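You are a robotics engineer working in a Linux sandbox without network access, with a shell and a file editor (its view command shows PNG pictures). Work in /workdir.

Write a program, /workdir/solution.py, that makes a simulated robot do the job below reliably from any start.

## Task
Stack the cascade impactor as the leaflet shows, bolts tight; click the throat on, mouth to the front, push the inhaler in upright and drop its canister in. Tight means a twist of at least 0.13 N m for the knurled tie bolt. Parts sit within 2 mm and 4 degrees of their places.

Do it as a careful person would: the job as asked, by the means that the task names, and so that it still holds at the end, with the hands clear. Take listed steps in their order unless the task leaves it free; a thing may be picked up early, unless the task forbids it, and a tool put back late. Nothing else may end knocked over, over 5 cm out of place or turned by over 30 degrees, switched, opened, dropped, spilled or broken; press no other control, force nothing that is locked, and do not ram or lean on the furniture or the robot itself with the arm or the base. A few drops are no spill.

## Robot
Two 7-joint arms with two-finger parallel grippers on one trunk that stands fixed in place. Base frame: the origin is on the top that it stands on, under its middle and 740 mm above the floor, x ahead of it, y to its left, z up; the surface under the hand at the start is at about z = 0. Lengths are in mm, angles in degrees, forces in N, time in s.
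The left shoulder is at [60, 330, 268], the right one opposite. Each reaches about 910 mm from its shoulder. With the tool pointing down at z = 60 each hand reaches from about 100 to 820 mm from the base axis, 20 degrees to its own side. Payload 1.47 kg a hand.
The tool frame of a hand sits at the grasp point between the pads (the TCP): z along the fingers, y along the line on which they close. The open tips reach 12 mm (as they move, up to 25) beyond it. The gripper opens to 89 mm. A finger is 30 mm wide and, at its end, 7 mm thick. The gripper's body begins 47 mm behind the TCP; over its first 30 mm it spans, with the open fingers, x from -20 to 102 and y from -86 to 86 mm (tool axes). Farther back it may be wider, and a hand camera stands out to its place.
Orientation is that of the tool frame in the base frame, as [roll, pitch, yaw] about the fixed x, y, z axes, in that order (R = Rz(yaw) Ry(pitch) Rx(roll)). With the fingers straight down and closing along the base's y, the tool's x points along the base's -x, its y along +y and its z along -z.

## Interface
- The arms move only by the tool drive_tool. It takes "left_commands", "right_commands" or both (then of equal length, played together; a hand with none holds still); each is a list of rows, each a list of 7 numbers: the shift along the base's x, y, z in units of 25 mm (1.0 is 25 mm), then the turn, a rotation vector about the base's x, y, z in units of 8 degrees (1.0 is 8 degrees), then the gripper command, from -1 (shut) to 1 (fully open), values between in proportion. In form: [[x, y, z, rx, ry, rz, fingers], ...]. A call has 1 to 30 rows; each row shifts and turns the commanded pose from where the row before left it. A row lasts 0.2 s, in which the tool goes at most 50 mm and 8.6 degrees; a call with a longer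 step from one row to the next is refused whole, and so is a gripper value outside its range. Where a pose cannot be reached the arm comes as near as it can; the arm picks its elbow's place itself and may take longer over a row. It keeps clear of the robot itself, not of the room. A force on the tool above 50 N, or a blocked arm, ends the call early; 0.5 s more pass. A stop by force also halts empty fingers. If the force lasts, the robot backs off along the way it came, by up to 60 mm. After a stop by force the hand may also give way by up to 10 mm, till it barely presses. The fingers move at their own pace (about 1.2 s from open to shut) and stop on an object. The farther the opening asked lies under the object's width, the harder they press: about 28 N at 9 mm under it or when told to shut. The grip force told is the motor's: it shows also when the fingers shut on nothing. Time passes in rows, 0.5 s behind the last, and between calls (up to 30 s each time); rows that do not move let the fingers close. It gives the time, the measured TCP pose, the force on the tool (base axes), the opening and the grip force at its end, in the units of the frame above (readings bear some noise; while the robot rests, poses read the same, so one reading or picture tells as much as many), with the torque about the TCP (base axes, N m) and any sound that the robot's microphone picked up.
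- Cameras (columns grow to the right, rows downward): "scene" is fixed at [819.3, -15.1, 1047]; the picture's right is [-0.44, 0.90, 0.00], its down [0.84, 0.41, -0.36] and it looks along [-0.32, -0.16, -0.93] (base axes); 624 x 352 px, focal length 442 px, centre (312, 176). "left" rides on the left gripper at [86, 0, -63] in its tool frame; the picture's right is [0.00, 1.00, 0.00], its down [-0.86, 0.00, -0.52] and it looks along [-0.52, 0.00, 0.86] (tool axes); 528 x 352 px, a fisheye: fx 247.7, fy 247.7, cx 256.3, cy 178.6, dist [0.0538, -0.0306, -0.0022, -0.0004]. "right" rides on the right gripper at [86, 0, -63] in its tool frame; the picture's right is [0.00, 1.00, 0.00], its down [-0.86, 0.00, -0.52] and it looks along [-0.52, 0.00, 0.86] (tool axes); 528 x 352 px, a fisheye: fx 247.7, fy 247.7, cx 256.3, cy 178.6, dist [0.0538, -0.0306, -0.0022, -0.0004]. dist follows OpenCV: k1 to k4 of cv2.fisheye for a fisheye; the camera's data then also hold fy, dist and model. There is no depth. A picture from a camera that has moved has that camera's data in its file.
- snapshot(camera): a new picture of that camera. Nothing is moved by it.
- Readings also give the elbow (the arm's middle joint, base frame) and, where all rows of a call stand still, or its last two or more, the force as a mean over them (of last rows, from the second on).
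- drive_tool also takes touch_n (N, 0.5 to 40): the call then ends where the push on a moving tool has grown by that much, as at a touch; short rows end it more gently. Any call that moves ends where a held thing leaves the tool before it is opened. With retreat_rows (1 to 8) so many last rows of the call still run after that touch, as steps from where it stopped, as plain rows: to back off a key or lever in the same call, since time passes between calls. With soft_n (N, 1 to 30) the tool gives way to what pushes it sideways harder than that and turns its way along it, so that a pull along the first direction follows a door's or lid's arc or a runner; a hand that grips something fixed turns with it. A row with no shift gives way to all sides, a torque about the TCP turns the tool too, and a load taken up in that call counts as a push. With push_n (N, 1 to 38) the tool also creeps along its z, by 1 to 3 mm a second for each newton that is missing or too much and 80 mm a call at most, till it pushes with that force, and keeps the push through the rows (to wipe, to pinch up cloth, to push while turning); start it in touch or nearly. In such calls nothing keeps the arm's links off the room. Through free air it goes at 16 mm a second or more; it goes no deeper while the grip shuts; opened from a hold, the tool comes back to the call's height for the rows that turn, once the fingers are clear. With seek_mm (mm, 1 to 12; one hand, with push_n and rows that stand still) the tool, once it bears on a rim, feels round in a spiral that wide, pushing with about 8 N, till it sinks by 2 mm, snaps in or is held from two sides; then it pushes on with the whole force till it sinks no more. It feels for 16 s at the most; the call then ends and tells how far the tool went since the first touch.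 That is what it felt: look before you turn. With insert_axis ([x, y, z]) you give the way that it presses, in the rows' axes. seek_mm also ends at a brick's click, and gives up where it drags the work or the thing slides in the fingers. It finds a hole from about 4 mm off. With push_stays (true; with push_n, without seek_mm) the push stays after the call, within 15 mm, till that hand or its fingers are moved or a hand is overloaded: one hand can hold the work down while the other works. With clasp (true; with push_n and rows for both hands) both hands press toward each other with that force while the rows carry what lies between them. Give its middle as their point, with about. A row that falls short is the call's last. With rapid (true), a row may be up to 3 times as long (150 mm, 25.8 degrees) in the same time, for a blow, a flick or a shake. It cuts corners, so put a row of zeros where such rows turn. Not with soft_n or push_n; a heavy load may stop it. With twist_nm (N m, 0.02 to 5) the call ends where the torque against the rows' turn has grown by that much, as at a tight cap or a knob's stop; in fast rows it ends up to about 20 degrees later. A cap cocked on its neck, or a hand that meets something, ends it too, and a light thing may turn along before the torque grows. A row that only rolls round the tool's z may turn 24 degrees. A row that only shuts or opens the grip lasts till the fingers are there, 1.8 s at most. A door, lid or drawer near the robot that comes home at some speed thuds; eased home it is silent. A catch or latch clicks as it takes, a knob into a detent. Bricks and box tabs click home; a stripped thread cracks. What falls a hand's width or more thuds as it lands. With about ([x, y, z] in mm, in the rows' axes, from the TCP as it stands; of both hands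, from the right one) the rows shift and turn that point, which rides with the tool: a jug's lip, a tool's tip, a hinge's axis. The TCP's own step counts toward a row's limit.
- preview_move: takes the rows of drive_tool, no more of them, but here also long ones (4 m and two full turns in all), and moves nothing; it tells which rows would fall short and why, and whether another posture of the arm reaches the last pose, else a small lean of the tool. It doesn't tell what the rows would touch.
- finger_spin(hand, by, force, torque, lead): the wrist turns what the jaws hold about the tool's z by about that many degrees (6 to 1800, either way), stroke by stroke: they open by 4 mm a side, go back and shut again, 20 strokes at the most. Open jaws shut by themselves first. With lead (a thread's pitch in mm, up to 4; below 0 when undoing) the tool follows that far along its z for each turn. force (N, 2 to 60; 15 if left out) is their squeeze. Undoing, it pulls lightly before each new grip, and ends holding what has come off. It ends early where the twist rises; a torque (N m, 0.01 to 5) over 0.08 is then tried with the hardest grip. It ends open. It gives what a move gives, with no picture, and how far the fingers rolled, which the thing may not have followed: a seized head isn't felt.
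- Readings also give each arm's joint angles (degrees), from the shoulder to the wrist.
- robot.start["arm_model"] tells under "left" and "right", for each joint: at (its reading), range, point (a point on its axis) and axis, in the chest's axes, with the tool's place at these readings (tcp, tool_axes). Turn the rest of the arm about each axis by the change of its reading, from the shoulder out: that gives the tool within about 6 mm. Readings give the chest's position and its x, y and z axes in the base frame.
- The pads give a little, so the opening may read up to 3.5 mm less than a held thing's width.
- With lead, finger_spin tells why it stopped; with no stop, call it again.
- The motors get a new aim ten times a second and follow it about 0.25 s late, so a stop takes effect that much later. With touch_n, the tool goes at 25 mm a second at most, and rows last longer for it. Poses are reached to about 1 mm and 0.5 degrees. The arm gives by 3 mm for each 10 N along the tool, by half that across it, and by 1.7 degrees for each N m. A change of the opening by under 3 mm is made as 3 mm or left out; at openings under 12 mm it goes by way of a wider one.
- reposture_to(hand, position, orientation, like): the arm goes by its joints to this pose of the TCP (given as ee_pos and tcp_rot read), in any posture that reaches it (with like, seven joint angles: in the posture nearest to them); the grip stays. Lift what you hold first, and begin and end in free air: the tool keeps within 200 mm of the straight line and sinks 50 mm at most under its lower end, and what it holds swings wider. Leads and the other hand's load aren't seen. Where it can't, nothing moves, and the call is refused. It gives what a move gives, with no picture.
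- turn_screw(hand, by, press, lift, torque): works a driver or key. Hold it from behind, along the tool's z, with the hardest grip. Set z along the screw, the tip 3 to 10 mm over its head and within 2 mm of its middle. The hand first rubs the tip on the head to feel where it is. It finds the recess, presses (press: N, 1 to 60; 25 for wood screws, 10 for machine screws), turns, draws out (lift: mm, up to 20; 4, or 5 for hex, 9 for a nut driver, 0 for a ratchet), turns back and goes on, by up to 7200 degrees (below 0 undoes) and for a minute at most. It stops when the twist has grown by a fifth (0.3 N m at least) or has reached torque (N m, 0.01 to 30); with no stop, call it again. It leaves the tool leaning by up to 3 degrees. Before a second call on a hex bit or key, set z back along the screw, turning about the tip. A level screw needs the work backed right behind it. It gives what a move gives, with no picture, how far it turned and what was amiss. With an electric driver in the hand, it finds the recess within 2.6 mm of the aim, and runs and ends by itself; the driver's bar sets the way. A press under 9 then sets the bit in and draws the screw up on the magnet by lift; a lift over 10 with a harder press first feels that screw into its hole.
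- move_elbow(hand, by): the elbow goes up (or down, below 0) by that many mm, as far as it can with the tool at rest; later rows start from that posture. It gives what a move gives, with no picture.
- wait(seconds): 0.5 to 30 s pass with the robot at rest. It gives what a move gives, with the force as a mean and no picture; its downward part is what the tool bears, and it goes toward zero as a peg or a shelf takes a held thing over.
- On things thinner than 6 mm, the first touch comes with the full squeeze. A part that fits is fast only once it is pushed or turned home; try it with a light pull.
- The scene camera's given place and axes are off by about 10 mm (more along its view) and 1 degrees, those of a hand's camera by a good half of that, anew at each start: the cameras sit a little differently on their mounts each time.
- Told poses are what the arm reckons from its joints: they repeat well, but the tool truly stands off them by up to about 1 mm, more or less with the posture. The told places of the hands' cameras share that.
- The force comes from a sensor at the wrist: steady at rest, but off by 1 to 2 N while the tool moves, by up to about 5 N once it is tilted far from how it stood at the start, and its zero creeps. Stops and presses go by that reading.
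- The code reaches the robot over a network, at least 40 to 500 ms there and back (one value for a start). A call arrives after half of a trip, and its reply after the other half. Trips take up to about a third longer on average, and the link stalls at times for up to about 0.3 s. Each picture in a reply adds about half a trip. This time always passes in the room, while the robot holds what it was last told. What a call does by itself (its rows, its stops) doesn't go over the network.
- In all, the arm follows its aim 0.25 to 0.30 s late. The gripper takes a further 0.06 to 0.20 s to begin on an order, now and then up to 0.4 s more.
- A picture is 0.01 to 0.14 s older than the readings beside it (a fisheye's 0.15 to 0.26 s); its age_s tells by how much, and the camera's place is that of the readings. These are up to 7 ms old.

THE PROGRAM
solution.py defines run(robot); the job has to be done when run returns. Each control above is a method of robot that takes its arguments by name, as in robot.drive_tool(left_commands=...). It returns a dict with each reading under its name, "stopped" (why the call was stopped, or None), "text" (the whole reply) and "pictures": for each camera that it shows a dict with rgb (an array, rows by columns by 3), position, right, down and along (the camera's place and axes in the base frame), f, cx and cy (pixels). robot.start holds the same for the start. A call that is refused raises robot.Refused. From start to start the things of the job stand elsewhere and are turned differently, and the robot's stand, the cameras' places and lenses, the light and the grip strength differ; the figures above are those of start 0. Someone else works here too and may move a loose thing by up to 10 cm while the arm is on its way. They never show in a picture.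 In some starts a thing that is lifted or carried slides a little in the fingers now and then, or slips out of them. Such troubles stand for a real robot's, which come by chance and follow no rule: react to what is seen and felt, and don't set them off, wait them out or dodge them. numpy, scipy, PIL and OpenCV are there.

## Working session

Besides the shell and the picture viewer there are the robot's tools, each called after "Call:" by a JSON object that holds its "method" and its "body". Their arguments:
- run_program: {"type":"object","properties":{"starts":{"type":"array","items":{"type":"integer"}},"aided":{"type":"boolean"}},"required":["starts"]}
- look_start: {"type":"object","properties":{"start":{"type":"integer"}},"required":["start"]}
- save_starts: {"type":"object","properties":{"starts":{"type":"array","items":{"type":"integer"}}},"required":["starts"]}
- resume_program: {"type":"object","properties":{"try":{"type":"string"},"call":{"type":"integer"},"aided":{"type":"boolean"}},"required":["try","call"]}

Start 0 reads:
clock: 0.0
left_ee_pos: [461.7, 33.5, 275.0]
left_tcp_rot: [180.0, 0.0, 180.0]
left_force: [0.0, 0.0, 0.0]
left_ft_torque: [0.0, 0.0, 0.0]
left_opening: 88.8
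left_grip_force: 0.1
left_joint angles: [23.7, 4.3, 13.3, 104.1, -1.0, 71.7, -142.8]
left_elbow: [121.9, 290.0, 555.9]
right_ee_pos: [337.0, -317.1, 350.3]
right_tcp_rot: [-180.0, -0.1, 179.9]
right_force: [0.0, 0.0, 0.0]
right_ft_torque: [0.0, 0.0, 0.0]
right_opening: 88.8
right_grip_force: 0.2
right_joint angles: [64.9, -54.3, -34.9, 128.2, -28.0, 99.4, -142.1]
right_elbow: [-3.0, -535.9, 474.1]
chest position: [0.1, 0.0, 267.9]
chest axes: [[1.0, 0.0, 0.0], [0.0, 1.0, 0.0], [0.0, 0.0, 1.0]]
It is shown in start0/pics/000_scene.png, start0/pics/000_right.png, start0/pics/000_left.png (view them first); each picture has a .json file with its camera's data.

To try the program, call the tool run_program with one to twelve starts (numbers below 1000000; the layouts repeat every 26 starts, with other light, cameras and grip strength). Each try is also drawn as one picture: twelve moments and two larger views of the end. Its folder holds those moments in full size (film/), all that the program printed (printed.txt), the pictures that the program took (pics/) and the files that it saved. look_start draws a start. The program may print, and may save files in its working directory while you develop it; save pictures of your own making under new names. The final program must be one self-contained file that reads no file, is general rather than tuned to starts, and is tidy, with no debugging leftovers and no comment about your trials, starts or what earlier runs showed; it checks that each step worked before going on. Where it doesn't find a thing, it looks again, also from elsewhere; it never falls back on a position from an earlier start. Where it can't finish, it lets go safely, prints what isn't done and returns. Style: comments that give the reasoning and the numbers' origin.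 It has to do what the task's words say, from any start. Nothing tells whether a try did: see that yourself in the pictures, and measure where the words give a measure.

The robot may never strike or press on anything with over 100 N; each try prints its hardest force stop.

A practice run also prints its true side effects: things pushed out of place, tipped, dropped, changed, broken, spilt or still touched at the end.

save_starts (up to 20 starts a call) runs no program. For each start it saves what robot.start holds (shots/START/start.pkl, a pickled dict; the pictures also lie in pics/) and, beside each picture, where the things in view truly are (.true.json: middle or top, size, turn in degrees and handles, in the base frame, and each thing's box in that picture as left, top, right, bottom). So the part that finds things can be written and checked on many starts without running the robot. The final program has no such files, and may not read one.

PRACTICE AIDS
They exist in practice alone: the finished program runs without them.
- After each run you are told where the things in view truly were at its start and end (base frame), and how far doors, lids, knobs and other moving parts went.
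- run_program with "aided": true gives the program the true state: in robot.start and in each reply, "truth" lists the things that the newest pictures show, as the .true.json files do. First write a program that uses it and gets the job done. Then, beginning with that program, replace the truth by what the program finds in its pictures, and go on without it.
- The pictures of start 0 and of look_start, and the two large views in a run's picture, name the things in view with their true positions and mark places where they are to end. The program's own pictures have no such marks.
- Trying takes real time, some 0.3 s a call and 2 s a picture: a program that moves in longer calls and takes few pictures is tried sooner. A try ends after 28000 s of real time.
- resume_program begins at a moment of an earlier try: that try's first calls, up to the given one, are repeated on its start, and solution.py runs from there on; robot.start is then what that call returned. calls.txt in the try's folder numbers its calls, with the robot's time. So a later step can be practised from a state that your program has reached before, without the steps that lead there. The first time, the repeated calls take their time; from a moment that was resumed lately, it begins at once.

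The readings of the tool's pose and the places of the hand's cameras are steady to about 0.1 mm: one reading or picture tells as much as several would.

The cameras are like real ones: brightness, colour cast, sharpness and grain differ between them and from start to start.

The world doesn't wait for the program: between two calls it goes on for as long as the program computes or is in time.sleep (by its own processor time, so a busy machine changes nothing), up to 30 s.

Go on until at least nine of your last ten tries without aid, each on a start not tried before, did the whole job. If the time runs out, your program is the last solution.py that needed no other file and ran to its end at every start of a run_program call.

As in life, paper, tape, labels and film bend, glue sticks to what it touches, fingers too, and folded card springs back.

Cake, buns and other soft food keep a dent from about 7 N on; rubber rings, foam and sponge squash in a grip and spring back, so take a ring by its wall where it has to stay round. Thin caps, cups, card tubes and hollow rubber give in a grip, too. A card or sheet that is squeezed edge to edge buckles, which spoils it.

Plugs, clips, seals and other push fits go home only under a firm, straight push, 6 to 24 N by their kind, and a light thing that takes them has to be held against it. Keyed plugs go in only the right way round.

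```bash
cd /workdir; ls -laR . | head -50; cat start0/pics/*.json; nproc; free -g; python3 -V; pip list 2>/dev/null
```

```text
.:
total 16
drwxr-xr-x  4 agent agent 4096 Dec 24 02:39 .
drwxr-xr-x 22 root  root  4096 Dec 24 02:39 ..
drwxr-xr-x  2 agent agent 4096 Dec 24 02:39 pics
drwxr-xr-x  3 agent agent 4096 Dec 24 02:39 start0

./pics:
total 8
drwxr-xr-x 2 agent agent 4096 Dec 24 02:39 .
drwxr-xr-x 4 agent agent 4096 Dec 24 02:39 ..

./start0:
total 12
drwxr-xr-x 3 agent agent 4096 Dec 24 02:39 .
drwxr-xr-x 4 agent agent 4096 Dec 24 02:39 ..
drwxr-xr-x 2 agent agent 4096 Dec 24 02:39 pics

./start0/pics:
total 900
drwxr-xr-x 2 agent agent   4096 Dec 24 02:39 .
drwxr-xr-x 3 agent agent   4096 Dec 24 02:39 ..
-rw-r--r-- 1 agent agent    269 Jan  1  1970 000_left.json
-rw-r--r-- 1 agent agent 251613 Jan  1  1970 000_left.png
-rw-r--r-- 1 agent agent    271 Jan  1  1970 000_right.json
-rw-r--r-- 1 agent agent 275853 Jan  1  1970 000_right.png
-rw-r--r-- 1 agent agent    195 Jan  1  1970 000_scene.json
-rw-r--r-- 1 agent agent 366512 Jan  1  1970 000_scene.png
{"position": [375.2, 33.8, 338.5], "right": [-0.0017, 1.0, 0.0005], "down": [0.8567, 0.0013, 0.5159], "along": [0.5159, 0.0012, -0.8567], "f": 247.7, "cx": 256.3, "cy": 178.6, "fy": 247.7, "dist": [0.0538, -0.0306, -0.0022, -0.0004], "model": "fisheye", "age_s": 0.213}{"position": [250.7, -317.1, 413.6], "right": [0.0004, 1.0, 0.0009], "down": [0.8569, -0.0008, 0.5154], "along": [0.5154, 0.0005, -0.8569], "f": 247.7, "cx": 256.3, "cy": 178.6, "fy": 247.7, "dist": [0.0538, -0.0306, -0.0022, -0.0004], "model": "fisheye", "age_s": 0.226}{"position": [819.3, -15.1, 1047.0], "right": [-0.4449, 0.8956, 0.0], "down": [0.8353, 0.415, -0.3608], "along": [-0.3231, -0.1605, -0.9327], "f": 441.8, "cx": 312.0, "cy": 176.0, "age_s":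 0.045}2
               total        used        free      shared  buff/cache   available
Mem:               3           0           3           0           0           3
Swap:              0           0           0
Python 3.13.15
```

View /workdir/start0/pics/000_scene.png

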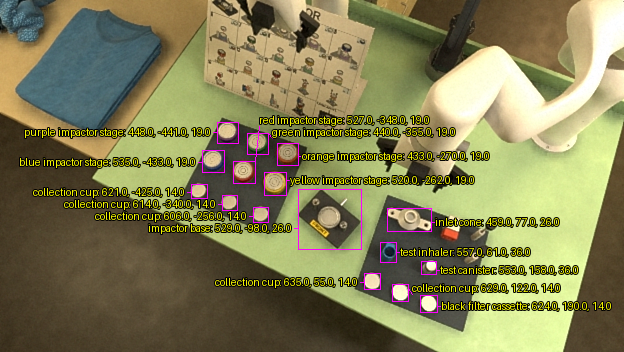

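View /workdir/start0/pics/000_right.png

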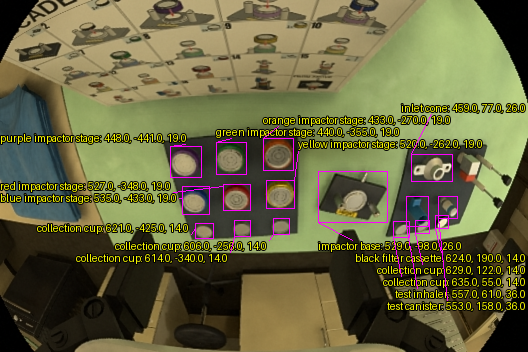

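View /workdir/start0/pics/000_left.png

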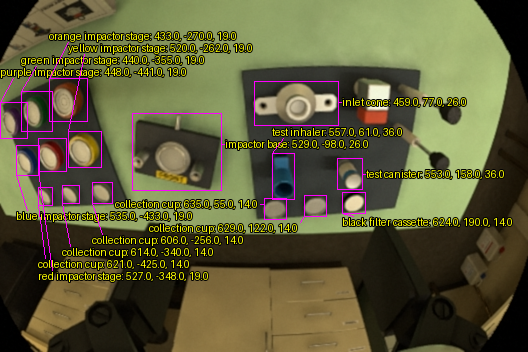

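Call:
{"method": "save_starts", "body": {"starts": [0,1,2,3,4,5,6,7,8,9,10,11,12]}}

```text
shots/0: start.pkl, pics/000_scene.true.json, pics/000_right.true.json, pics/000_left.true.json
shots/1: start.pkl, pics/000_scene.true.json, pics/000_right.true.json, pics/000_left.true.json
shots/2: start.pkl, pics/000_scene.true.json, pics/000_right.true.json, pics/000_left.true.json
shots/3: start.pkl, pics/000_scene.true.json, pics/000_right.true.json, pics/000_left.true.json
shots/4: start.pkl, pics/000_scene.true.json, pics/000_right.true.json, pics/000_left.true.json
shots/5: start.pkl, pics/000_scene.true.json, pics/000_right.true.json, pics/000_left.true.json
shots/6: start.pkl, pics/000_scene.true.json, pics/000_right.true.json, pics/000_left.true.json
shots/7: start.pkl, pics/000_scene.true.json, pics/000_right.true.json, pics/000_left.true.json
shots/8: start.pkl, pics/000_scene.true.json, pics/000_right.true.json, pics/000_left.true.json
shots/9: start.pkl, pics/000_scene.true.json, pics/000_right.true.json, pics/000_left.true.json
shots/10: start.pkl, pics/000_scene.true.json, pics/000_right.true.json, pics/000_left.true.json
shots/11: start.pkl, pics/000_scene.true.json, pics/000_right.true.json, pics/000_left.true.json
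shots/12: start.pkl, pics/000_scene.true.json, pics/000_right.true.json, pics/000_left.true.json
```

Call:
{"method": "save_starts", "body": {"starts": [13,14,15,16,17,18,19,20,21,22,23,24,25]}}

```text
shots/13: start.pkl, pics/000_scene.true.json, pics/000_right.true.json, pics/000_left.true.json
shots/14: start.pkl, pics/000_scene.true.json, pics/000_right.true.json, pics/000_left.true.json
shots/15: start.pkl, pics/000_scene.true.json, pics/000_right.true.json, pics/000_left.true.json
shots/16: start.pkl, pics/000_scene.true.json, pics/000_right.true.json, pics/000_left.true.json
shots/17: start.pkl, pics/000_scene.true.json, pics/000_right.true.json, pics/000_left.true.json
shots/18: start.pkl, pics/000_scene.true.json, pics/000_right.true.json, pics/000_left.true.json
shots/19: start.pkl, pics/000_scene.true.json, pics/000_right.true.json, pics/000_left.true.json
shots/20: start.pkl, pics/000_scene.true.json, pics/000_right.true.json, pics/000_left.true.json
shots/21: start.pkl, pics/000_scene.true.json, pics/000_right.true.json, pics/000_left.true.json
shots/22: start.pkl, pics/000_scene.true.json, pics/000_right.true.json, pics/000_left.true.json
shots/23: start.pkl, pics/000_scene.true.json, pics/000_right.true.json, pics/000_left.true.json
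shots/24: start.pkl, pics/000_scene.true.json, pics/000_right.true.json, pics/000_left.true.json
shots/25: start.pkl, pics/000_scene.true.json, pics/000_right.true.json, pics/000_left.true.json
```

```bash
cd /workdir; ls shots/0 shots/0/pics; cat shots/0/pics/000_scene.true.json; echo; python3 -c "
import pickle
s=pickle.load(open('shots/0/start.pkl','rb'))
for k,v in s.items():
    if k=='pictures':
        for c,p in v.items(): print(c,{a:(b if a!='rgb' else b.shape) for a,b in p.items()})
    else: print(k,':',v)
"; python3 -c "
import cv2,scipy,numpy,PIL;print(cv2.__version__,scipy.__version__,numpy.__version__,PIL.__version__)
try:
    import matplotlib; print('mpl')
except Exception as e: print(e)"
```

```text
shots/0:
pics
start.pkl

shots/0/pics:
000_left.json
000_left.png
000_left.true.json
000_right.json
000_right.png
000_right.true.json
000_scene.json
000_scene.png
000_scene.true.json
{"time_s": 0.0, "things": [{"name": "impactor base", "centre": [529.0, -98.0, 26.0], "size": [130.0, 112.0, 52.0], "yaw": 75.0, "tilt": 0, "foot_top_z": [0.0, 52.0], "box": [298, 189, 361, 249]}, {"name": "black filter cassette", "centre": [624.0, 190.0, 14.0], "size": [36.0, 36.0, 12.0], "yaw": 95.0, "tilt": 0, "foot_top_z": [8.0, 20.0], "box": [420, 295, 437, 312]}, {"name": "purple impactor stage", "centre": [448.0, -441.0, 19.0], "size": [54.0, 54.0, 22.0], "yaw": 95.0, "tilt": 0, "foot_top_z": [8.0, 31.0], "box": [217, 122, 238, 143]}, {"name": "collection cup", "centre": [629.0, 122.0, 14.0], "size": [36.0, 36.0, 12.0], "yaw": 95.0, "tilt": 0, "foot_top_z": [8.0, 20.0], "box": [392, 284, 408, 301]}, {"name": "blue impactor stage", "centre": [535.0, -433.0, 19.0], "size": [54.0, 54.0, 22.0], "yaw": 95.0, "tilt": 0, "foot_top_z": [8.0, 31.0], "box": [202, 150, 224, 172]},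 {"name": "collection cup", "centre": [635.0, 55.0, 14.0], "size": [36.0, 36.0, 12.0], "yaw": 95.0, "tilt": 0, "foot_top_z": [8.0, 20.0], "box": [364, 273, 380, 289]}, {"name": "green impactor stage", "centre": [440.0, -355.0, 19.0], "size": [54.0, 54.0, 22.0], "yaw": 95.0, "tilt": 0, "foot_top_z": [8.0, 31.0], "box": [247, 133, 268, 154]}, {"name": "collection cup", "centre": [606.0, -256.0, 14.0], "size": [36.0, 36.0, 12.0], "yaw": 95.0, "tilt": 0, "foot_top_z": [8.0, 20.0], "box": [253, 207, 268, 222]}, {"name": "yellow impactor stage", "centre": [520.0, -262.0, 19.0], "size": [54.0, 54.0, 22.0], "yaw": 95.0, "tilt": 0, "foot_top_z": [8.0, 31.0], "box": [264, 172, 286, 195]}, {"name": "collection cup", "centre": [614.0, -340.0, 14.0], "size": [36.0, 36.0, 12.0], "yaw": 95.0, "tilt": 0, "foot_top_z": [8.0, 20.0], "box": [222, 195, 237, 210]}, {"name": "orange impactor stage", "centre": [433.0, -270.0, 19.0], "size": [54.0, 54.0, 22.0], "yaw": 95.0, "tilt": 0, "foot_top_z": [8.0, 31.0], "box": [277, 143, 298, 165]}, {"name": "collection cup", "centre": [621.0, -425.0, 14.0], "size": [36.0, 36.0, 12.0], "yaw": 95.0, "tilt": 0, "foot_top_z": [8.0, 20.0], "box": [191, 184, 207, 198]}, {"name": "red impactor stage", "centre": [527.0, -348.0, 19.0], "size": [54.0, 54.0, 22.0], "yaw": 95.0, "tilt": 0, "foot_top_z": [8.0, 31.0], "box": [233, 161, 255, 183]}, {"name": "inlet cone", "centre": [459.0, 77.0, 26.0], "size": [108.0, 54.0, 36.0], "yaw": 95.0, "tilt": 0, "foot_top_z": [8.0, 44.0], "box": [387, 208, 431, 231]}, {"name": "test inhaler", "centre": [557.0, 61.0, 36.0], "size": [29.0, 45.0, 56.0], "yaw": 95.0, "tilt": 0, "foot_top_z": [8.0, 64.0], "box": [380, 242, 396, 262]}, {"name": "test canister", "centre": [553.0, 158.0, 36.0], "size": [23.0, 23.0, 55.0], "yaw": 95.0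, "tilt": 0, "foot_top_z": [8.0, 63.0], "box": [421, 261, 436, 274]}]}
stopped : None
text : clock: 0.0
left_ee_pos: [461.7, 33.5, 275.0]
left_tcp_rot: [180.0, 0.0, 180.0]
left_force: [0.0, 0.0, 0.0]
left_ft_torque: [0.0, 0.0, 0.0]
left_opening: 88.8
left_grip_force: 0.1
left_joint angles: [23.7, 4.3, 13.3, 104.1, -1.0, 71.7, -142.8]
left_elbow: [121.9, 290.0, 555.9]
right_ee_pos: [337.0, -317.1, 350.3]
right_tcp_rot: [-180.0, -0.1, 179.9]
right_force: [0.0, 0.0, 0.0]
right_ft_torque: [0.0, 0.0, 0.0]
right_opening: 88.8
right_grip_force: 0.2
right_joint angles: [64.9, -54.3, -34.9, 128.2, -28.0, 99.4, -142.1]
right_elbow: [-3.0, -535.9, 474.1]
chest position: [0.1, 0.0, 267.9]
chest axes: [[1.0, 0.0, 0.0], [0.0, 1.0, 0.0], [0.0, 0.0, 1.0]]
clock : 0.0
left_ee_pos : [461.7, 33.5, 275.0]
left_tcp_rot : [180.0, 0.0, 180.0]
left_force : [0.0, 0.0, 0.0]
left_ft_torque : [0.0, 0.0, 0.0]
left_opening : 88.8
left_grip_force : 0.1
left_joint angles : [23.7, 4.3, 13.3, 104.1, -1.0, 71.7, -142.8]
left_elbow : [121.9, 290.0, 555.9]
right_ee_pos : [337.0, -317.1, 350.3]
right_tcp_rot : [-180.0, -0.1, 179.9]
right_force : [0.0, 0.0, 0.0]
right_ft_torque : [0.0, 0.0, 0.0]
right_opening : 88.8
right_grip_force : 0.2
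right_joint angles : [64.9, -54.3, -34.9, 128.2, -28.0, 99.4, -142.1]
right_elbow : [-3.0, -535.9, 474.1]
chest position : [0.1, 0.0, 267.9]
chest axes : [[1.0, 0.0, 0.0], [0.0, 1.0, 0.0], [0.0, 0.0, 1.0]]
scene {'position': array([ 819.3,  -15.1, 1047. ]), 'right': array([-0.4449,  0.8956,  0.    ]), 'down': array([ 0.8353,  0.415 , -0.3608]), 'along': array([-0.3231, -0.1605, -0.9327]), 'f': 441.8, 'cx': 312.0, 'cy': 176.0, 'age_s': 0.045, 'rgb': (352, 624, 3)}
right {'position': array([ 250.7, -317.1,  413.6]), 'right': array([4.e-04, 1.e+00, 9.e-04]), 'down': array([ 8.569e-01, -8.000e-04,  5.154e-01]), 'along': array([ 5.154e-01,  5.000e-04, -8.569e-01]), 'f': 247.7, 'cx': 256.3, 'cy': 178.6, 'fy': 247.7, 'dist': array([ 0.0538, -0.0306, -0.0022, -0.0004]), 'model': 'fisheye', 'age_s': 0.226, 'rgb': (352, 528, 3)}
left {'position': array([375.2,  33.8, 338.5]), 'right': array([-1.7e-03,  1.0e+00,  5.0e-04]), 'down': array([0.8567, 0.0013, 0.5159]), 'along': array([ 0.5159,  0.0012, -0.8567]), 'f': 247.7, 'cx': 256.3, 'cy': 178.6, 'fy': 247.7, 'dist': array([ 0.0538, -0.0306, -0.0022, -0.0004]), 'model': 'fisheye', 'age_s': 0.213, 'rgb': (352, 528, 3)}
arm_model : {'left': {'at': [23.66, 4.33, 13.26, 104.14, -1.02, 71.68, -142.75], 'range': [[-175.0, 175.0], [-116.0, 118.0], [-175.0, 175.0], [-3.0, 181.0], [-175.0, 175.0], [-95.0, 178.0], [-175.0, 175.0]], 'point': [[60.0, 330.0, 0.0], [60.0, 330.0, 0.0], [80.3, 321.1, 292.2], [122.1, 289.6, 288.3], [401.3, 79.4, 254.0], [401.3, 79.4, 254.0], [461.7, 33.5, 157.0]], 'axis': [[0.0, 0.0, -1.0], [0.4013, 0.916, 0.0], [-0.0691, 0.0303, -0.9971], [0.6001, 0.7998, -0.0173], [-0.7559, 0.574, 0.3149], [0.6047, 0.7965, -0.0003], [0.0007, -0.0002, 1.0]], 'slides': [False, False, False, False, False, False, False], 'tcp': [461.6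, 33.5, 7.2], 'tool_axes': [[-1.0, -0.0008, 0.0008], [-0.0008, 1.0, 0.0002], [-0.0007, 0.0002, -1.0]]}, 'right': {'at': [64.89, -54.33, -34.85, 128.21, -28.0, 99.43, -142.09], 'range': [[-175.0, 175.0], [-116.0, 118.0], [-175.0, 175.0], [-3.0, 181.0], [-175.0, 175.0], [-95.0, 178.0], [-175.0, 175.0]], 'point': [[60.0, -330.0, 0.0], [60.0, -330.0, 0.0], [-41.0, -545.5, 170.9], [-3.2, -535.5, 205.9], [277.3, -364.0, 329.2], [277.3, -364.0, 329.2], [337.2, -317.3, 232.2]], 'axis': [[0.0, 0.0, 1.0], [-0.9055, 0.4243, 0.0], [-0.3447, -0.7356, 0.5831], [-0.6017, 0.6499, 0.4643], [0.7794, 0.6049, 0.1632], [-0.6133, 0.7898, 0.0013], [-0.0013, 0.0007, -1.0]], 'slides': [False, False, False, False, False, False, False], 'tcp': [337.0, -317.2, 82.4], 'tool_axes': [[-1.0, 0.0013, 0.0013], [0.0013, 1.0, 0.0007], [-0.0013, 0.0007, -1.0]]}}
4.12.0 1.16.1 2.3.5 12.3.0
No module named 'matplotlib'
```

```bash
cd /workdir; mkdir -p v; python3 -c "
import pickle,cv2,numpy as np
S=[pickle.load(open(f'shots/{i}/start.pkl','rb')) for i in range(26)]
for n,(a,b) in enumerate([(0,9),(9,18),(18,26)]):
    ims=[S[i]['pictures']['scene']['rgb'][:,:,::-1].copy() for i in range(a,b)]
    for i,im in enumerate(ims): cv2.putText(im,str(a+i),(5,25),0,1,(0,0,255),2)
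    while len(ims)%3: ims.append(ims[0]*0)
    cv2.imwrite(f'v/sc{n}.png',np.vstack([np.hstack(ims[k:k+3]) for k in range(0,len(ims),3)]))
for i,s in enumerate(S):
    print(i,s['left_ee_pos'],s['left_tcp_rot'],s['right_ee_pos'],s['right_tcp_rot'],s['chest position'],s['pictures']['scene']['position'],s['pictures']['scene']['f'])
im=S[0]['pictures']['scene']['rgb'][:,:,::-1]
cv2.imwrite('v/a.png',cv2.resize(im,None,fx=3,fy=3,interpolation=cv2.INTER_CUBIC))
"
```

```text
0 [461.7, 33.5, 275.0] [180.0, 0.0, 180.0] [337.0, -317.1, 350.3] [-180.0, -0.1, 179.9] [0.1, 0.0, 267.9] [ 819.3  -15.1 1047. ] 441.8
1 [462.4, 23.1, 325.5] [-180.0, 0.1, 180.0] [373.8, -273.5, 327.8] [-179.9, 0.0, 179.9] [-0.1, -0.1, 268.0] [ 852.5 -222.7 1005.3] 466.5
2 [500.6, 85.4, 313.0] [179.9, 0.2, 180.0] [350.2, -303.1, 339.3] [-179.9, 0.0, 179.9] [0.2, -0.0, 268.0] [ 855.8   41.1 1014.2] 434.4
3 [509.9, -3.7, 323.3] [179.9, 0.1, 180.0] [367.7, -280.3, 364.7] [179.9, 0.0, -179.9] [-0.1, 0.1, 268.1] [ 745.4 -187.  1053.8] 460.6
4 [462.8, 6.7, 288.8] [-179.9, 0.1, -180.0] [340.6, -312.5, 346.3] [180.0, -0.1, 180.0] [0.1, 0.0, 268.0] [1004.1 -587.5  825.6] 483.6
5 [527.1, 84.2, 358.7] [180.0, 0.0, -180.0] [423.5, -360.5, 310.9] [180.0, 0.0, 180.0] [-0.2, 0.2, 268.0] [ 778.3  -53.1 1027.1] 483.6
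6 [462.3, -21.0, 308.9] [180.0, 0.0, 180.0] [459.5, -421.3, 322.2] [180.0, 0.0, 180.0] [-0.1, -0.0, 268.0] [1004.4 -403.6  743.9] 429.7
7 [461.5, 34.1, 243.8] [-180.0, 0.0, 180.0] [436.6, -469.4, 282.1] [180.0, 0.0, -179.9] [-0.1, 0.0, 267.9] [1050.8 -691.1  701.7] 483.6
8 [462.1, 25.2, 325.6] [-180.0, 0.0, -180.0] [486.7, -410.4, 296.4] [179.9, 0.1, 180.0] [0.1, 0.2, 268.0] [ 964.6 -278.2 1368.7] 483.6
9 [462.8, 2.1, 373.6] [180.0, 0.0, -180.0] [368.9, -279.4, 326.8] [180.0, 0.1, 180.0] [-0.0, 0.1, 268.0] [ 789.1 -145.8 1038.4] 483.6
10 [388.8, 48.2, 283.3] [-179.9, 0.1, -179.9] [370.0, -277.9, 320.0] [-179.9, 0.0, 180.0] [0.0, 0.0, 267.9] [ 767.4 -304.7 1010.1] 406.4
11 [461.8, 33.8, 244.1] [180.0, 0.0, -180.0] [385.4, -463.6, 334.0] [-180.0, -0.1, -179.9] [-0.0, 0.0, 267.8] [ 995.1 -365.1  819.5] 451.6
12 [462.9, 0.5, 361.2] [179.9, 0.0, 179.9] [401.8, -370.4, 331.4] [-180.0, -0.1, -179.9] [0.1, -0.1, 268.1] [ 793.8  -54.2 1007.1] 483.6
13 [318.3, 33.2, 370.9] [180.0, 0.0, 180.0] [373.1, -272.9, 307.8] [179.9, 0.1, -179.9] [-0.2, 0.2, 267.9] [ 784.3 -311.4 1018.2] 352.2
14 [500.4, -10.9, 317.2] [180.0, 0.0, 179.9] [364.7, -284.9, 366.8] [179.7, 0.1, 180.0] [-0.1, -0.0, 268.1] [ 966.4 -280.  1366.8] 483.6
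15 [388.2, 52.0, 320.2] [179.9, 0.0, 180.0] [377.3, -268.1, 316.5] [180.0, 0.1, 180.0] [-0.2, 0.1, 268.1] [1070.   541.8 1110.9] 483.6
16 [385.9, 67.1, 356.9] [180.0, 0.0, -180.0] [380.5, -374.1, 307.7] [180.0, -0.1, 179.9] [-0.1, -0.0, 268.1] [ 818.8  -32.3 1013.5] 452.0
17 [371.7, 123.7, 359.6] [180.0, 0.0, 180.0] [336.1, -202.3, 373.3] [-180.0, 0.0, 179.7] [0.3, -0.1, 268.0] [ 770.9 -320.6 1025.8] 358.3
18 [389.9, 38.7, 290.9] [-180.0, -0.1, -179.9] [421.9, -327.3, 299.3] [180.0, 0.1, 180.0] [-0.1, 0.3, 268.0] [ 894.  -662.8  728.2] 422.3
19 [391.0, 29.4, 290.4] [-179.9, 0.1, -180.0] [346.8, -306.5, 337.1] [180.0, 0.0, 180.0] [-0.1, 0.1, 268.0] [ 803.  -309.9 1044.8] 469.4
20 [388.9, 46.6, 287.2] [-180.0, 0.0, -179.9] [408.4, -275.9, 360.3] [-180.0, 0.0, -179.9] [-0.0, -0.0, 268.0] [851.9 346.1 869.1] 380.0
21 [319.5, 25.2, 373.8] [-180.0, 0.0, -180.0] [416.5, -329.0, 300.5] [179.9, -0.1, -180.0] [0.1, -0.0, 268.1] [ 802.4  -87.6 1048.6] 483.6
22 [461.5, 34.9, 243.7] [180.0, 0.0, -179.9] [449.2, -456.6, 278.1] [-180.0, 0.0, -179.9] [-0.1, 0.1, 268.1] [ 850.  -220.4 1036.5] 483.6
23 [462.1, 30.2, 290.4] [-179.9, 0.1, -179.9] [358.4, -292.7, 366.1] [179.9, 0.0, 180.0] [0.1, -0.1, 268.1] [926.4 427.2 756.8] 379.6
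24 [462.3, 9.3, 311.8] [-180.0, -0.1, -180.0] [480.4, -397.5, 285.1] [-180.0, 0.0, 180.0] [0.1, -0.0, 267.9] [783.4  39.4 987.6] 396.5
25 [316.6, 51.2, 373.8] [-180.0, 0.0, -179.9] [402.7, -420.8, 338.9] [180.0, -0.1, -180.0] [0.1, 0.2, 267.9] [1013.2 -653.9  722.6] 396.3
```

View /workdir/v/sc0.png

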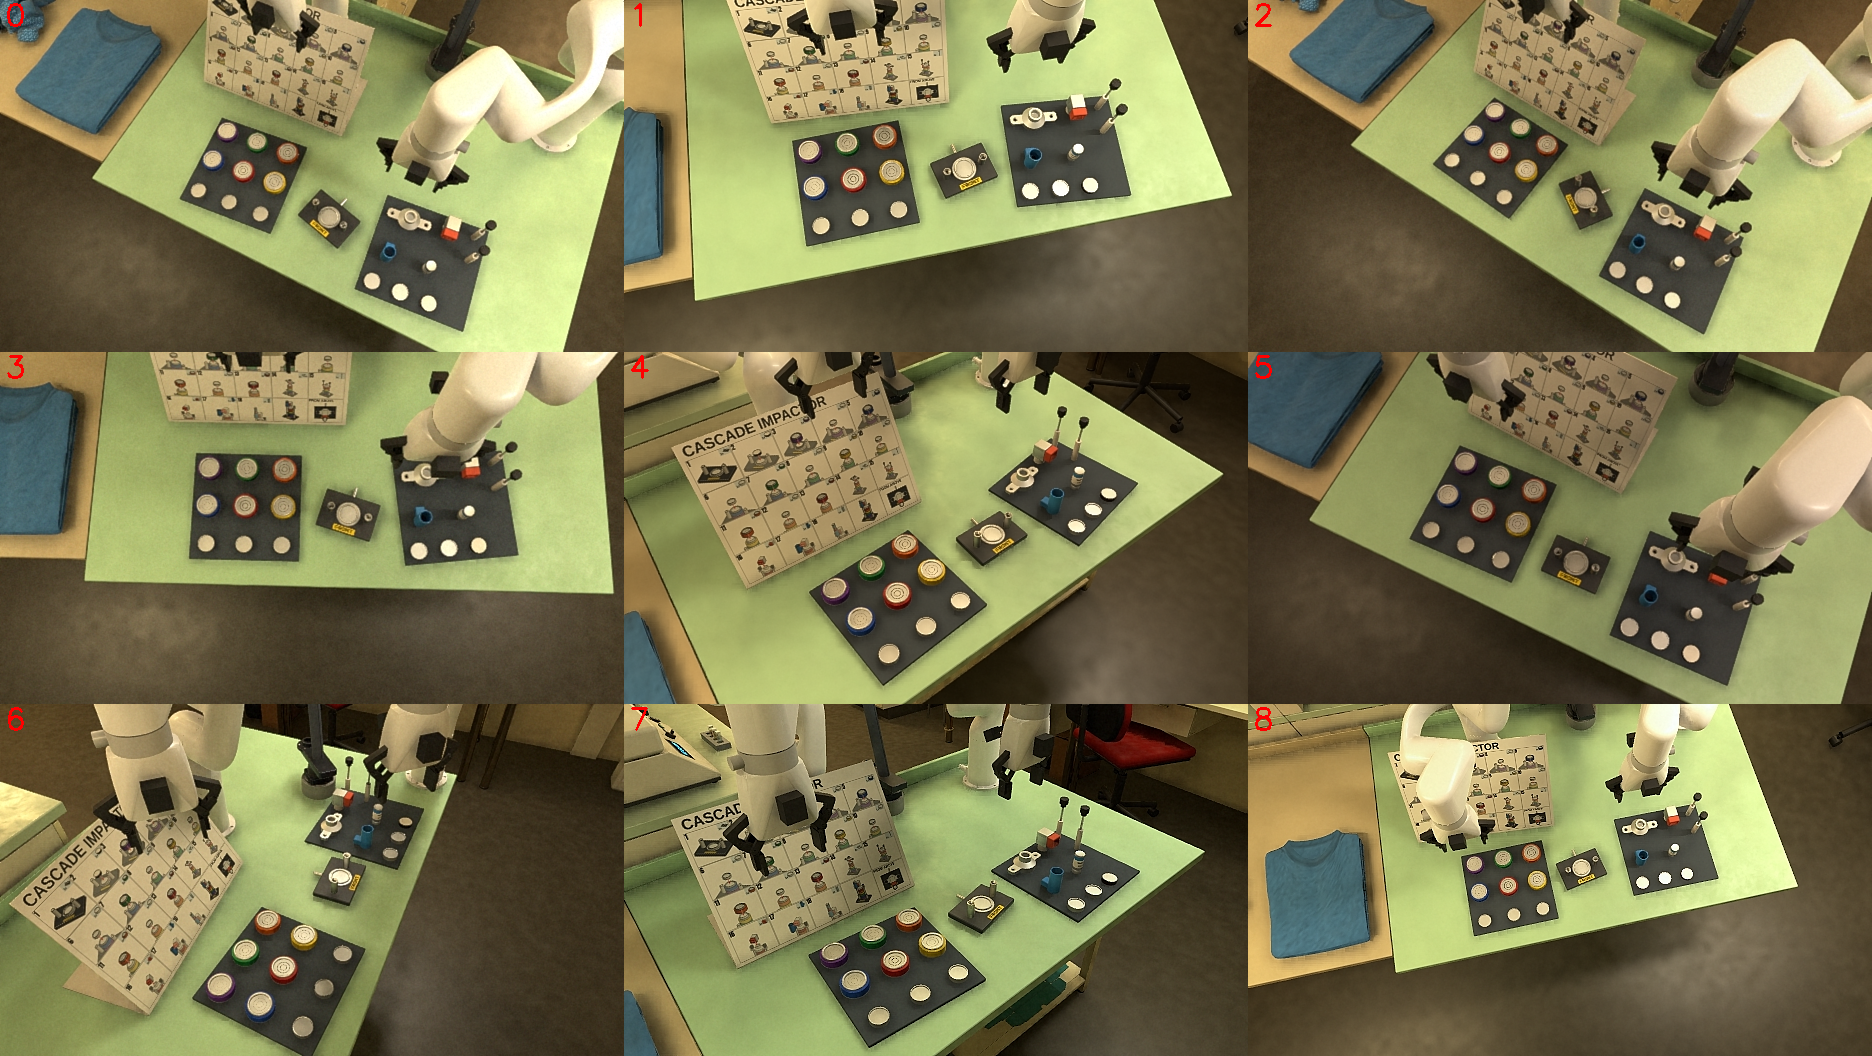

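View /workdir/v/a.png

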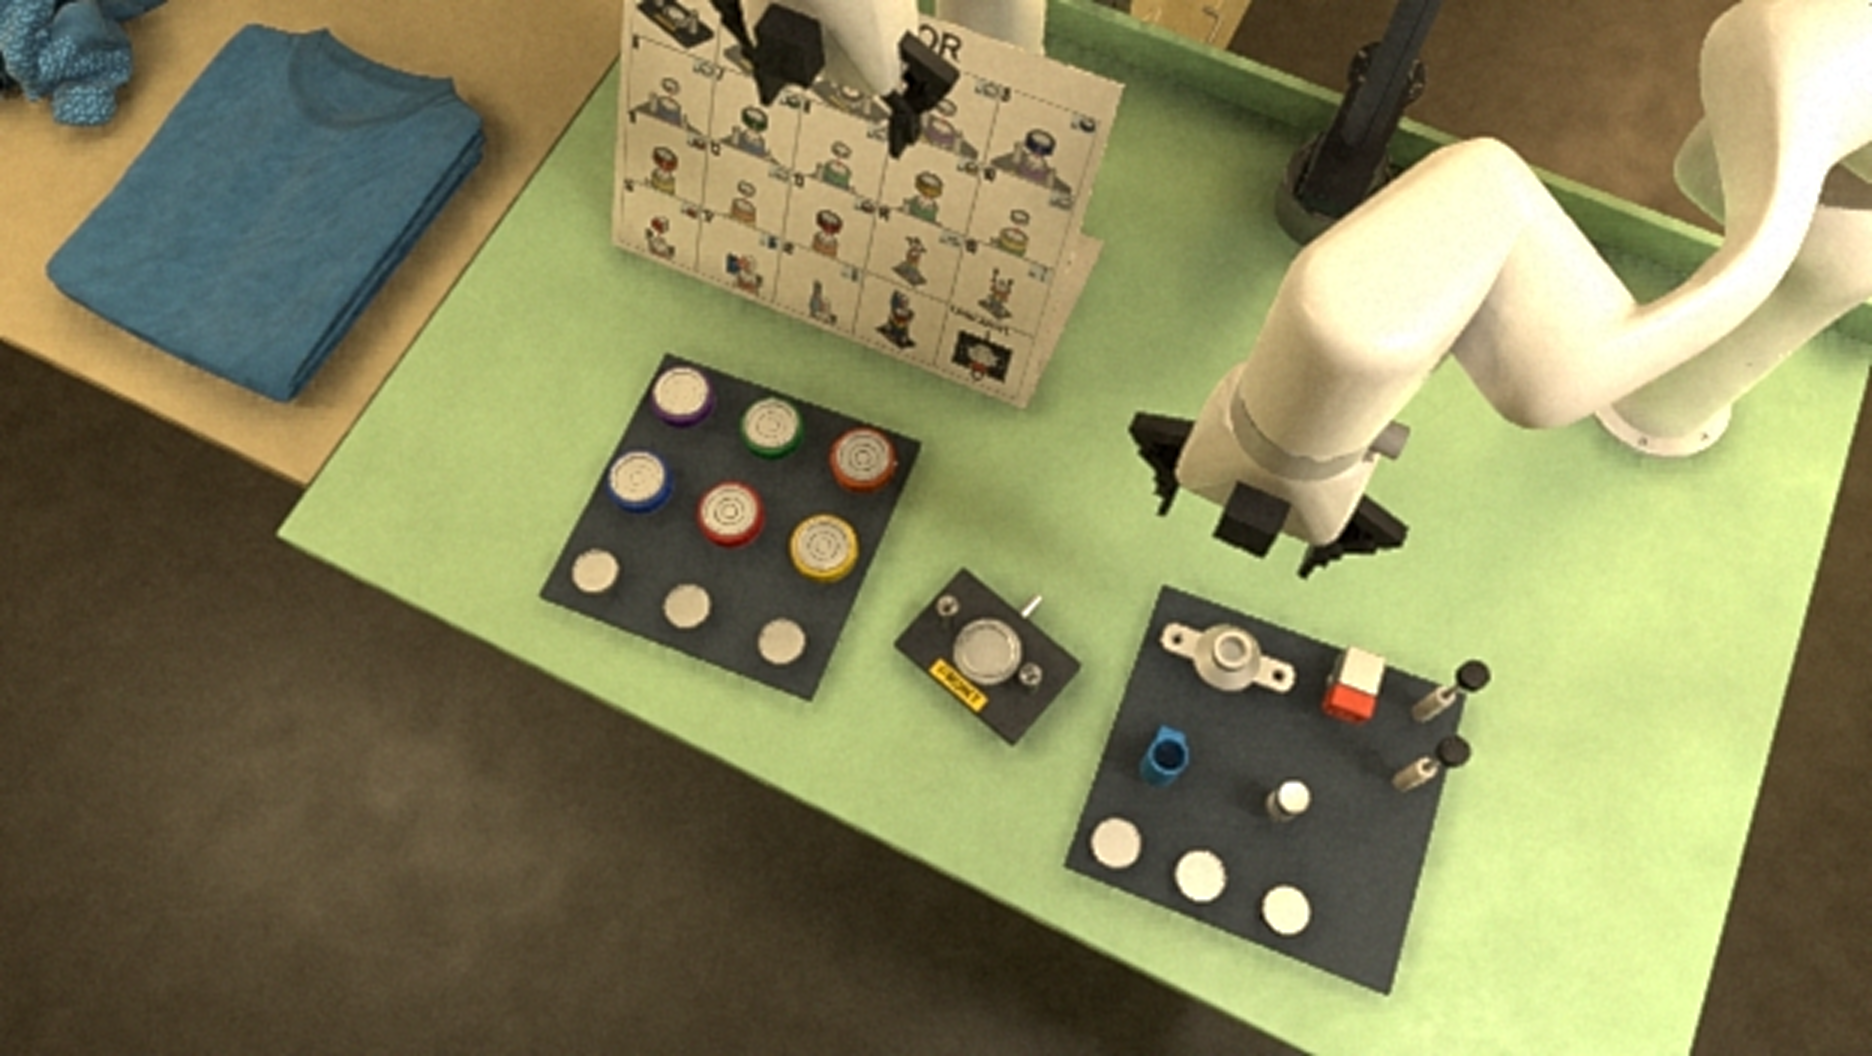

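View /workdir/v/sc1.png

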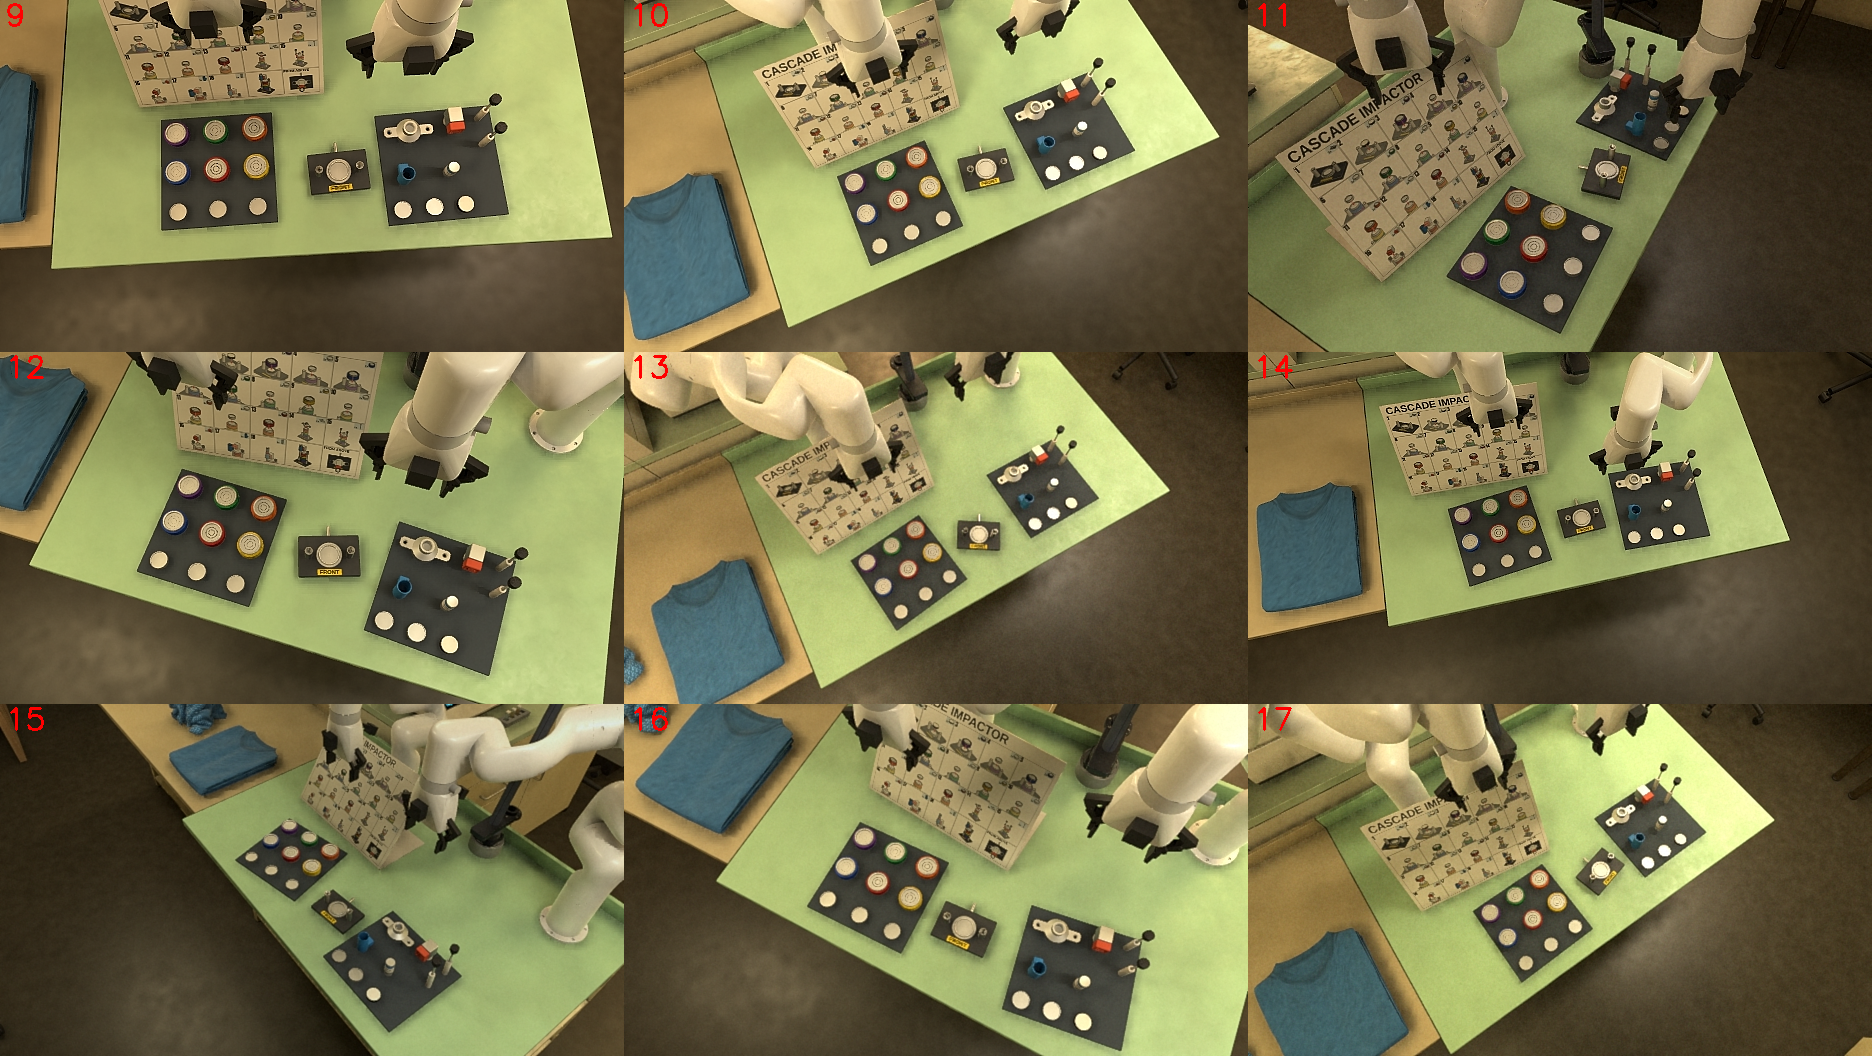

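```bash
cd /workdir; python3 -c "
import json
for i in range(26):
    T={}
    for c in ['scene','left','right']:
        for t in json.load(open(f'shots/{i}/pics/000_{c}.true.json'))['things']:
            T[(t['name'],tuple(t['centre']))]=t
    def g(n): return ' '.join('(%d,%d|%d)'%(t['centre'][0],t['centre'][1],t['yaw']) for k,t in T.items() if n in k[0])
    print(i,'base',g('base'),'pur',g('purple'),'yel',g('yellow'),'fil',g('filter'),'cone',g('cone'),'inh',g('inhaler'),'can',g('canister'), len(T))
names=set()
for i in range(26):
    for c in ['scene','left','right']:
        for t in json.load(open(f'shots/{i}/pics/000_{c}.true.json'))['things']:
            names.add((t['name'],tuple(t['size']),tuple(t['foot_top_z']),tuple(t.keys())))
for n in sorted(names): print(n)
"
```

```text
0 base (529,-98|75) pur (448,-441|95) yel (520,-262|95) fil (624,190|95) cone (459,77|95) inh (557,61|95) can (553,158|95) 16
1 base (527,-91|103) pur (432,-423|91) yel (516,-249|91) fil (629,181|85) cone (448,96|85) inh (542,65|85) can (554,161|85) 16
2 base (504,-92|56) pur (433,-428|87) yel (530,-261|87) fil (616,189|93) cone (449,80|93) inh (546,62|93) can (545,159|93) 16
3 base (535,-103|73) pur (446,-426|90) yel (533,-254|90) fil (610,189|97) cone (449,70|97) inh (548,58|97) can (540,155|97) 16
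4 base (517,-95|91) pur (453,-434|93) yel (530,-257|93) fil (596,201|100) cone (444,72|100) inh (542,67|100) can (529,163|100) 16
5 base (536,-112|91) pur (442,-439|92) yel (523,-264|92) fil (619,182|92) cone (450,76|92) inh (547,56|92) can (547,153|92) 16
6 base (361,-99|138) pur (550,-414|132) yel (499,-228|132) fil (242,154|135) cone (190,-39|135) inh (274,13|135) can (209,84|135) 16
7 base (493,-105|102) pur (427,-427|85) yel (528,-264|85) fil (628,191|93) cone (461,82|93) inh (558,65|93) can (557,162|93) 16
8 base (512,-120|101) pur (446,-426|90) yel (533,-254|90) fil (607,183|90) cone (433,84|90) inh (529,60|90) can (534,157|90) 16
9 base (525,-78|93) pur (433,-429|91) yel (517,-256|91) fil (623,189|92) cone (454,82|92) inh (551,63|92) can (551,160|92) 16
10 base (535,-101|80) pur (446,-426|90) yel (533,-254|90) fil (625,183|90) cone (452,83|90) inh (548,60|90) can (552,157|90) 16
11 base (380,-105|149) pur (552,-425|139) yel (479,-246|139) fil (244,155|134) cone (189,-37|134) inh (275,13|134) can (210,86|134) 16
12 base (501,-99|108) pur (450,-432|89) yel (539,-261|89) fil (620,184|86) cone (441,95|86) inh (536,66|86) can (545,162|86) 16
13 base (536,-55|58) pur (463,-392|97) yel (528,-210|97) fil (596,241|91) cone (426,137|91) inh (522,117|91) can (524,214|91) 16
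14 base (505,-99|93) pur (436,-443|96) yel (503,-262|96) fil (613,176|88) cone (436,83|88) inh (531,56|88) can (539,153|88) 16
15 base (522,-76|97) pur (452,-432|103) yel (499,-245|103) fil (625,183|90) cone (452,83|90) inh (548,60|90) can (552,157|90) 16
16 base (532,-118|93) pur (454,-432|91) yel (538,-259|91) fil (610,196|98) cone (453,72|98) inh (552,63|98) can (541,159|98) 16
17 base (520,15|104) pur (457,-321|92) yel (538,-147|92) fil (590,286|91) cone (419,182|91) inh (516,161|91) can (517,259|91) 16
18 base (497,-129|95) pur (446,-426|90) yel (533,-254|90) fil (608,183|94) cone (443,71|94) inh (541,55|94) can (537,152|94) 16
19 base (502,-98|106) pur (437,-428|93) yel (514,-251|93) fil (619,190|91) cone (449,86|91) inh (546,65|91) can (547,162|91) 16
20 base (540,-72|96) pur (448,-433|89) yel (540,-263|89) fil (627,189|89) cone (452,93|89) inh (548,68|89) can (554,165|89) 16
21 base (501,-93|108) pur (433,-430|91) yel (518,-257|91) fil (604,186|91) cone (434,81|91) inh (531,61|91) can (532,158|91) 16
22 base (496,-93|99) pur (443,-433|95) yel (516,-254|95) fil (595,194|99) cone (439,69|99) inh (538,61|99) can (527,158|99) 16
23 base (537,-85|87) pur (446,-426|90) yel (533,-254|90) fil (601,193|95) cone (438,78|95) inh (536,64|95) can (531,161|95) 16
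24 base (492,-114|92) pur (448,-431|96) yel (516,-250|96) fil (630,191|97) cone (471,69|97) inh (570,59|97) can (561,156|97) 16
25 base (509,-116|108) pur (451,-432|90) yel (538,-259|90) fil (633,189|93) cone (465,80|93) inh (562,62|93) can (561,159|93) 16
('black filter cassette', (36.0, 36.0, 12.0), (8.0, 20.0), ('name', 'centre', 'size', 'yaw', 'tilt', 'foot_top_z', 'box'))
('blue impactor stage', (54.0, 54.0, 22.0), (8.0, 31.0), ('name', 'centre', 'size', 'yaw', 'tilt', 'foot_top_z', 'box'))
('collection cup', (36.0, 36.0, 12.0), (8.0, 20.0), ('name', 'centre', 'size', 'yaw', 'tilt', 'foot_top_z', 'box'))
('green impactor stage', (54.0, 54.0, 22.0), (8.0, 31.0), ('name', 'centre', 'size', 'yaw', 'tilt', 'foot_top_z', 'box'))
('impactor base', (130.0, 112.0, 52.0), (0.0, 52.0), ('name', 'centre', 'size', 'yaw', 'tilt', 'foot_top_z', 'box'))
('inlet cone', (108.0, 54.0, 36.0), (8.0, 44.0), ('name', 'centre', 'size', 'yaw', 'tilt', 'foot_top_z', 'box'))
('orange impactor stage', (54.0, 54.0, 22.0), (8.0, 31.0), ('name', 'centre', 'size', 'yaw', 'tilt', 'foot_top_z', 'box'))
('purple impactor stage', (54.0, 54.0, 22.0), (8.0, 31.0), ('name', 'centre', 'size', 'yaw', 'tilt', 'foot_top_z', 'box'))
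('red impactor stage', (54.0, 54.0, 22.0), (8.0, 31.0), ('name', 'centre', 'size', 'yaw', 'tilt', 'foot_top_z', 'box'))
('test canister', (23.0, 23.0, 55.0), (8.0, 63.0), ('name', 'centre', 'size', 'yaw', 'tilt', 'foot_top_z', 'box'))
('test inhaler', (29.0, 45.0, 56.0), (8.0, 64.0), ('name', 'centre', 'size', 'yaw', 'tilt', 'foot_top_z', 'box'))
('yellow impactor stage', (54.0, 54.0, 22.0), (8.0, 31.0), ('name', 'centre', 'size', 'yaw', 'tilt', 'foot_top_z', 'box'))
```

```bash
cd /workdir; cat > lib0.py <<'EOF'
import numpy as np, cv2, pickle, math
from scipy.spatial.transform import Rotation as Rot
def R_of(rpy): return Rot.from_euler('xyz',rpy,degrees=True).as_matrix()
def rpy_of(R): return Rot.from_matrix(R).as_euler('xyz',degrees=True).tolist()
def Rz(a): return Rot.from_euler('z',a,degrees=True).as_matrix()
def Ry(a): return Rot.from_euler('y',a,degrees=True).as_matrix()
def Rx(a): return Rot.from_euler('x',a,degrees=True).as_matrix()
DOWN=R_of([180,0,180])
class Bot:
    def __init__(s,robot):
        s.r=robot; s.last=robot.start; s.n=0
        s.P={h:np.array(s.last[h+'_ee_pos']) for h in ('left','right')}
        s.R={h:R_of(s.last[h+'_tcp_rot']) for h in ('left','right')}
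        s.G={h:1.0 for h in ('left','right')}
    def pos(s,h): return np.array(s.last[h+'_ee_pos'])
    def rot(s,h): return R_of(s.last[h+'_tcp_rot'])
    def move(s,h,p,R=None,g=None,step=40,astep=8,hold=0,**kw):
        p=np.array(p,float); R=s.R[h] if R is None else R
        if g is not None: s.G[h]=g
        d=p-s.P[h]; rv=np.degrees(Rot.from_matrix(R@s.R[h].T).as_rotvec())
        n=max(1,math.ceil(np.linalg.norm(d)/step),math.ceil(np.linalg.norm(rv)/astep))
        rows=[list(d/n/25)+list(rv/n/8)+[s.G[h]] for _ in range(n)]+[[0]*6+[s.G[h]]]*hold
        for i in range(0,len(rows),30):
            s.last=s.r.drive_tool(**{h+'_commands':rows[i:i+30]},**kw)
            if s.last['stopped']: break
        s.P[h]=p; s.R[h]=R
        if s.last['stopped']:
            print('STOP',s.last['stopped']); s.P[h]=s.pos(h); s.R[h]=s.rot(h)
        return s.last
    def snap(s,c,name=None):
        r=s.r.snapshot(camera=c); p=r['pictures'][c]
        if name:
            d=dict(p); d['tcp']=s.pos(c) if c!='scene' else None; d['R']=s.rot(c) if c!='scene' else None
            pickle.dump(d,open(name+'.pkl','wb'))
        return p
EOF
cat > main.py <<'EOF'
def run(robot):
    b=Bot(robot)
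    r=b.move('right',[500,-320,330]); print(r['text'], r.keys(), r.get('pictures',{}).keys())
    r=b.move('right',[500,-320,330],Rz(-90)@DOWN); print(r['text'])
    r=b.move('right',[500,-320,330],Rz(-179)@DOWN); print(r['text'])
    print(robot.snapshot(camera='right')['text'])
    for y in (-400,-320,-240):
        r=b.move('right',[400,y,200],Rz(-179)@Ry(-25)@DOWN); print(r['text'])
        b.snap('right','leaf%d'%-y)
    for y in (-240,-320,-400):
        r=b.move('right',[410,y,130],Rz(-179)@Ry(-25)@DOWN); print(r['right_ee_pos'])
        b.snap('right','leafb%d'%-y)
EOF
cat lib0.py main.py > solution.py
```

```text
(no output)
```

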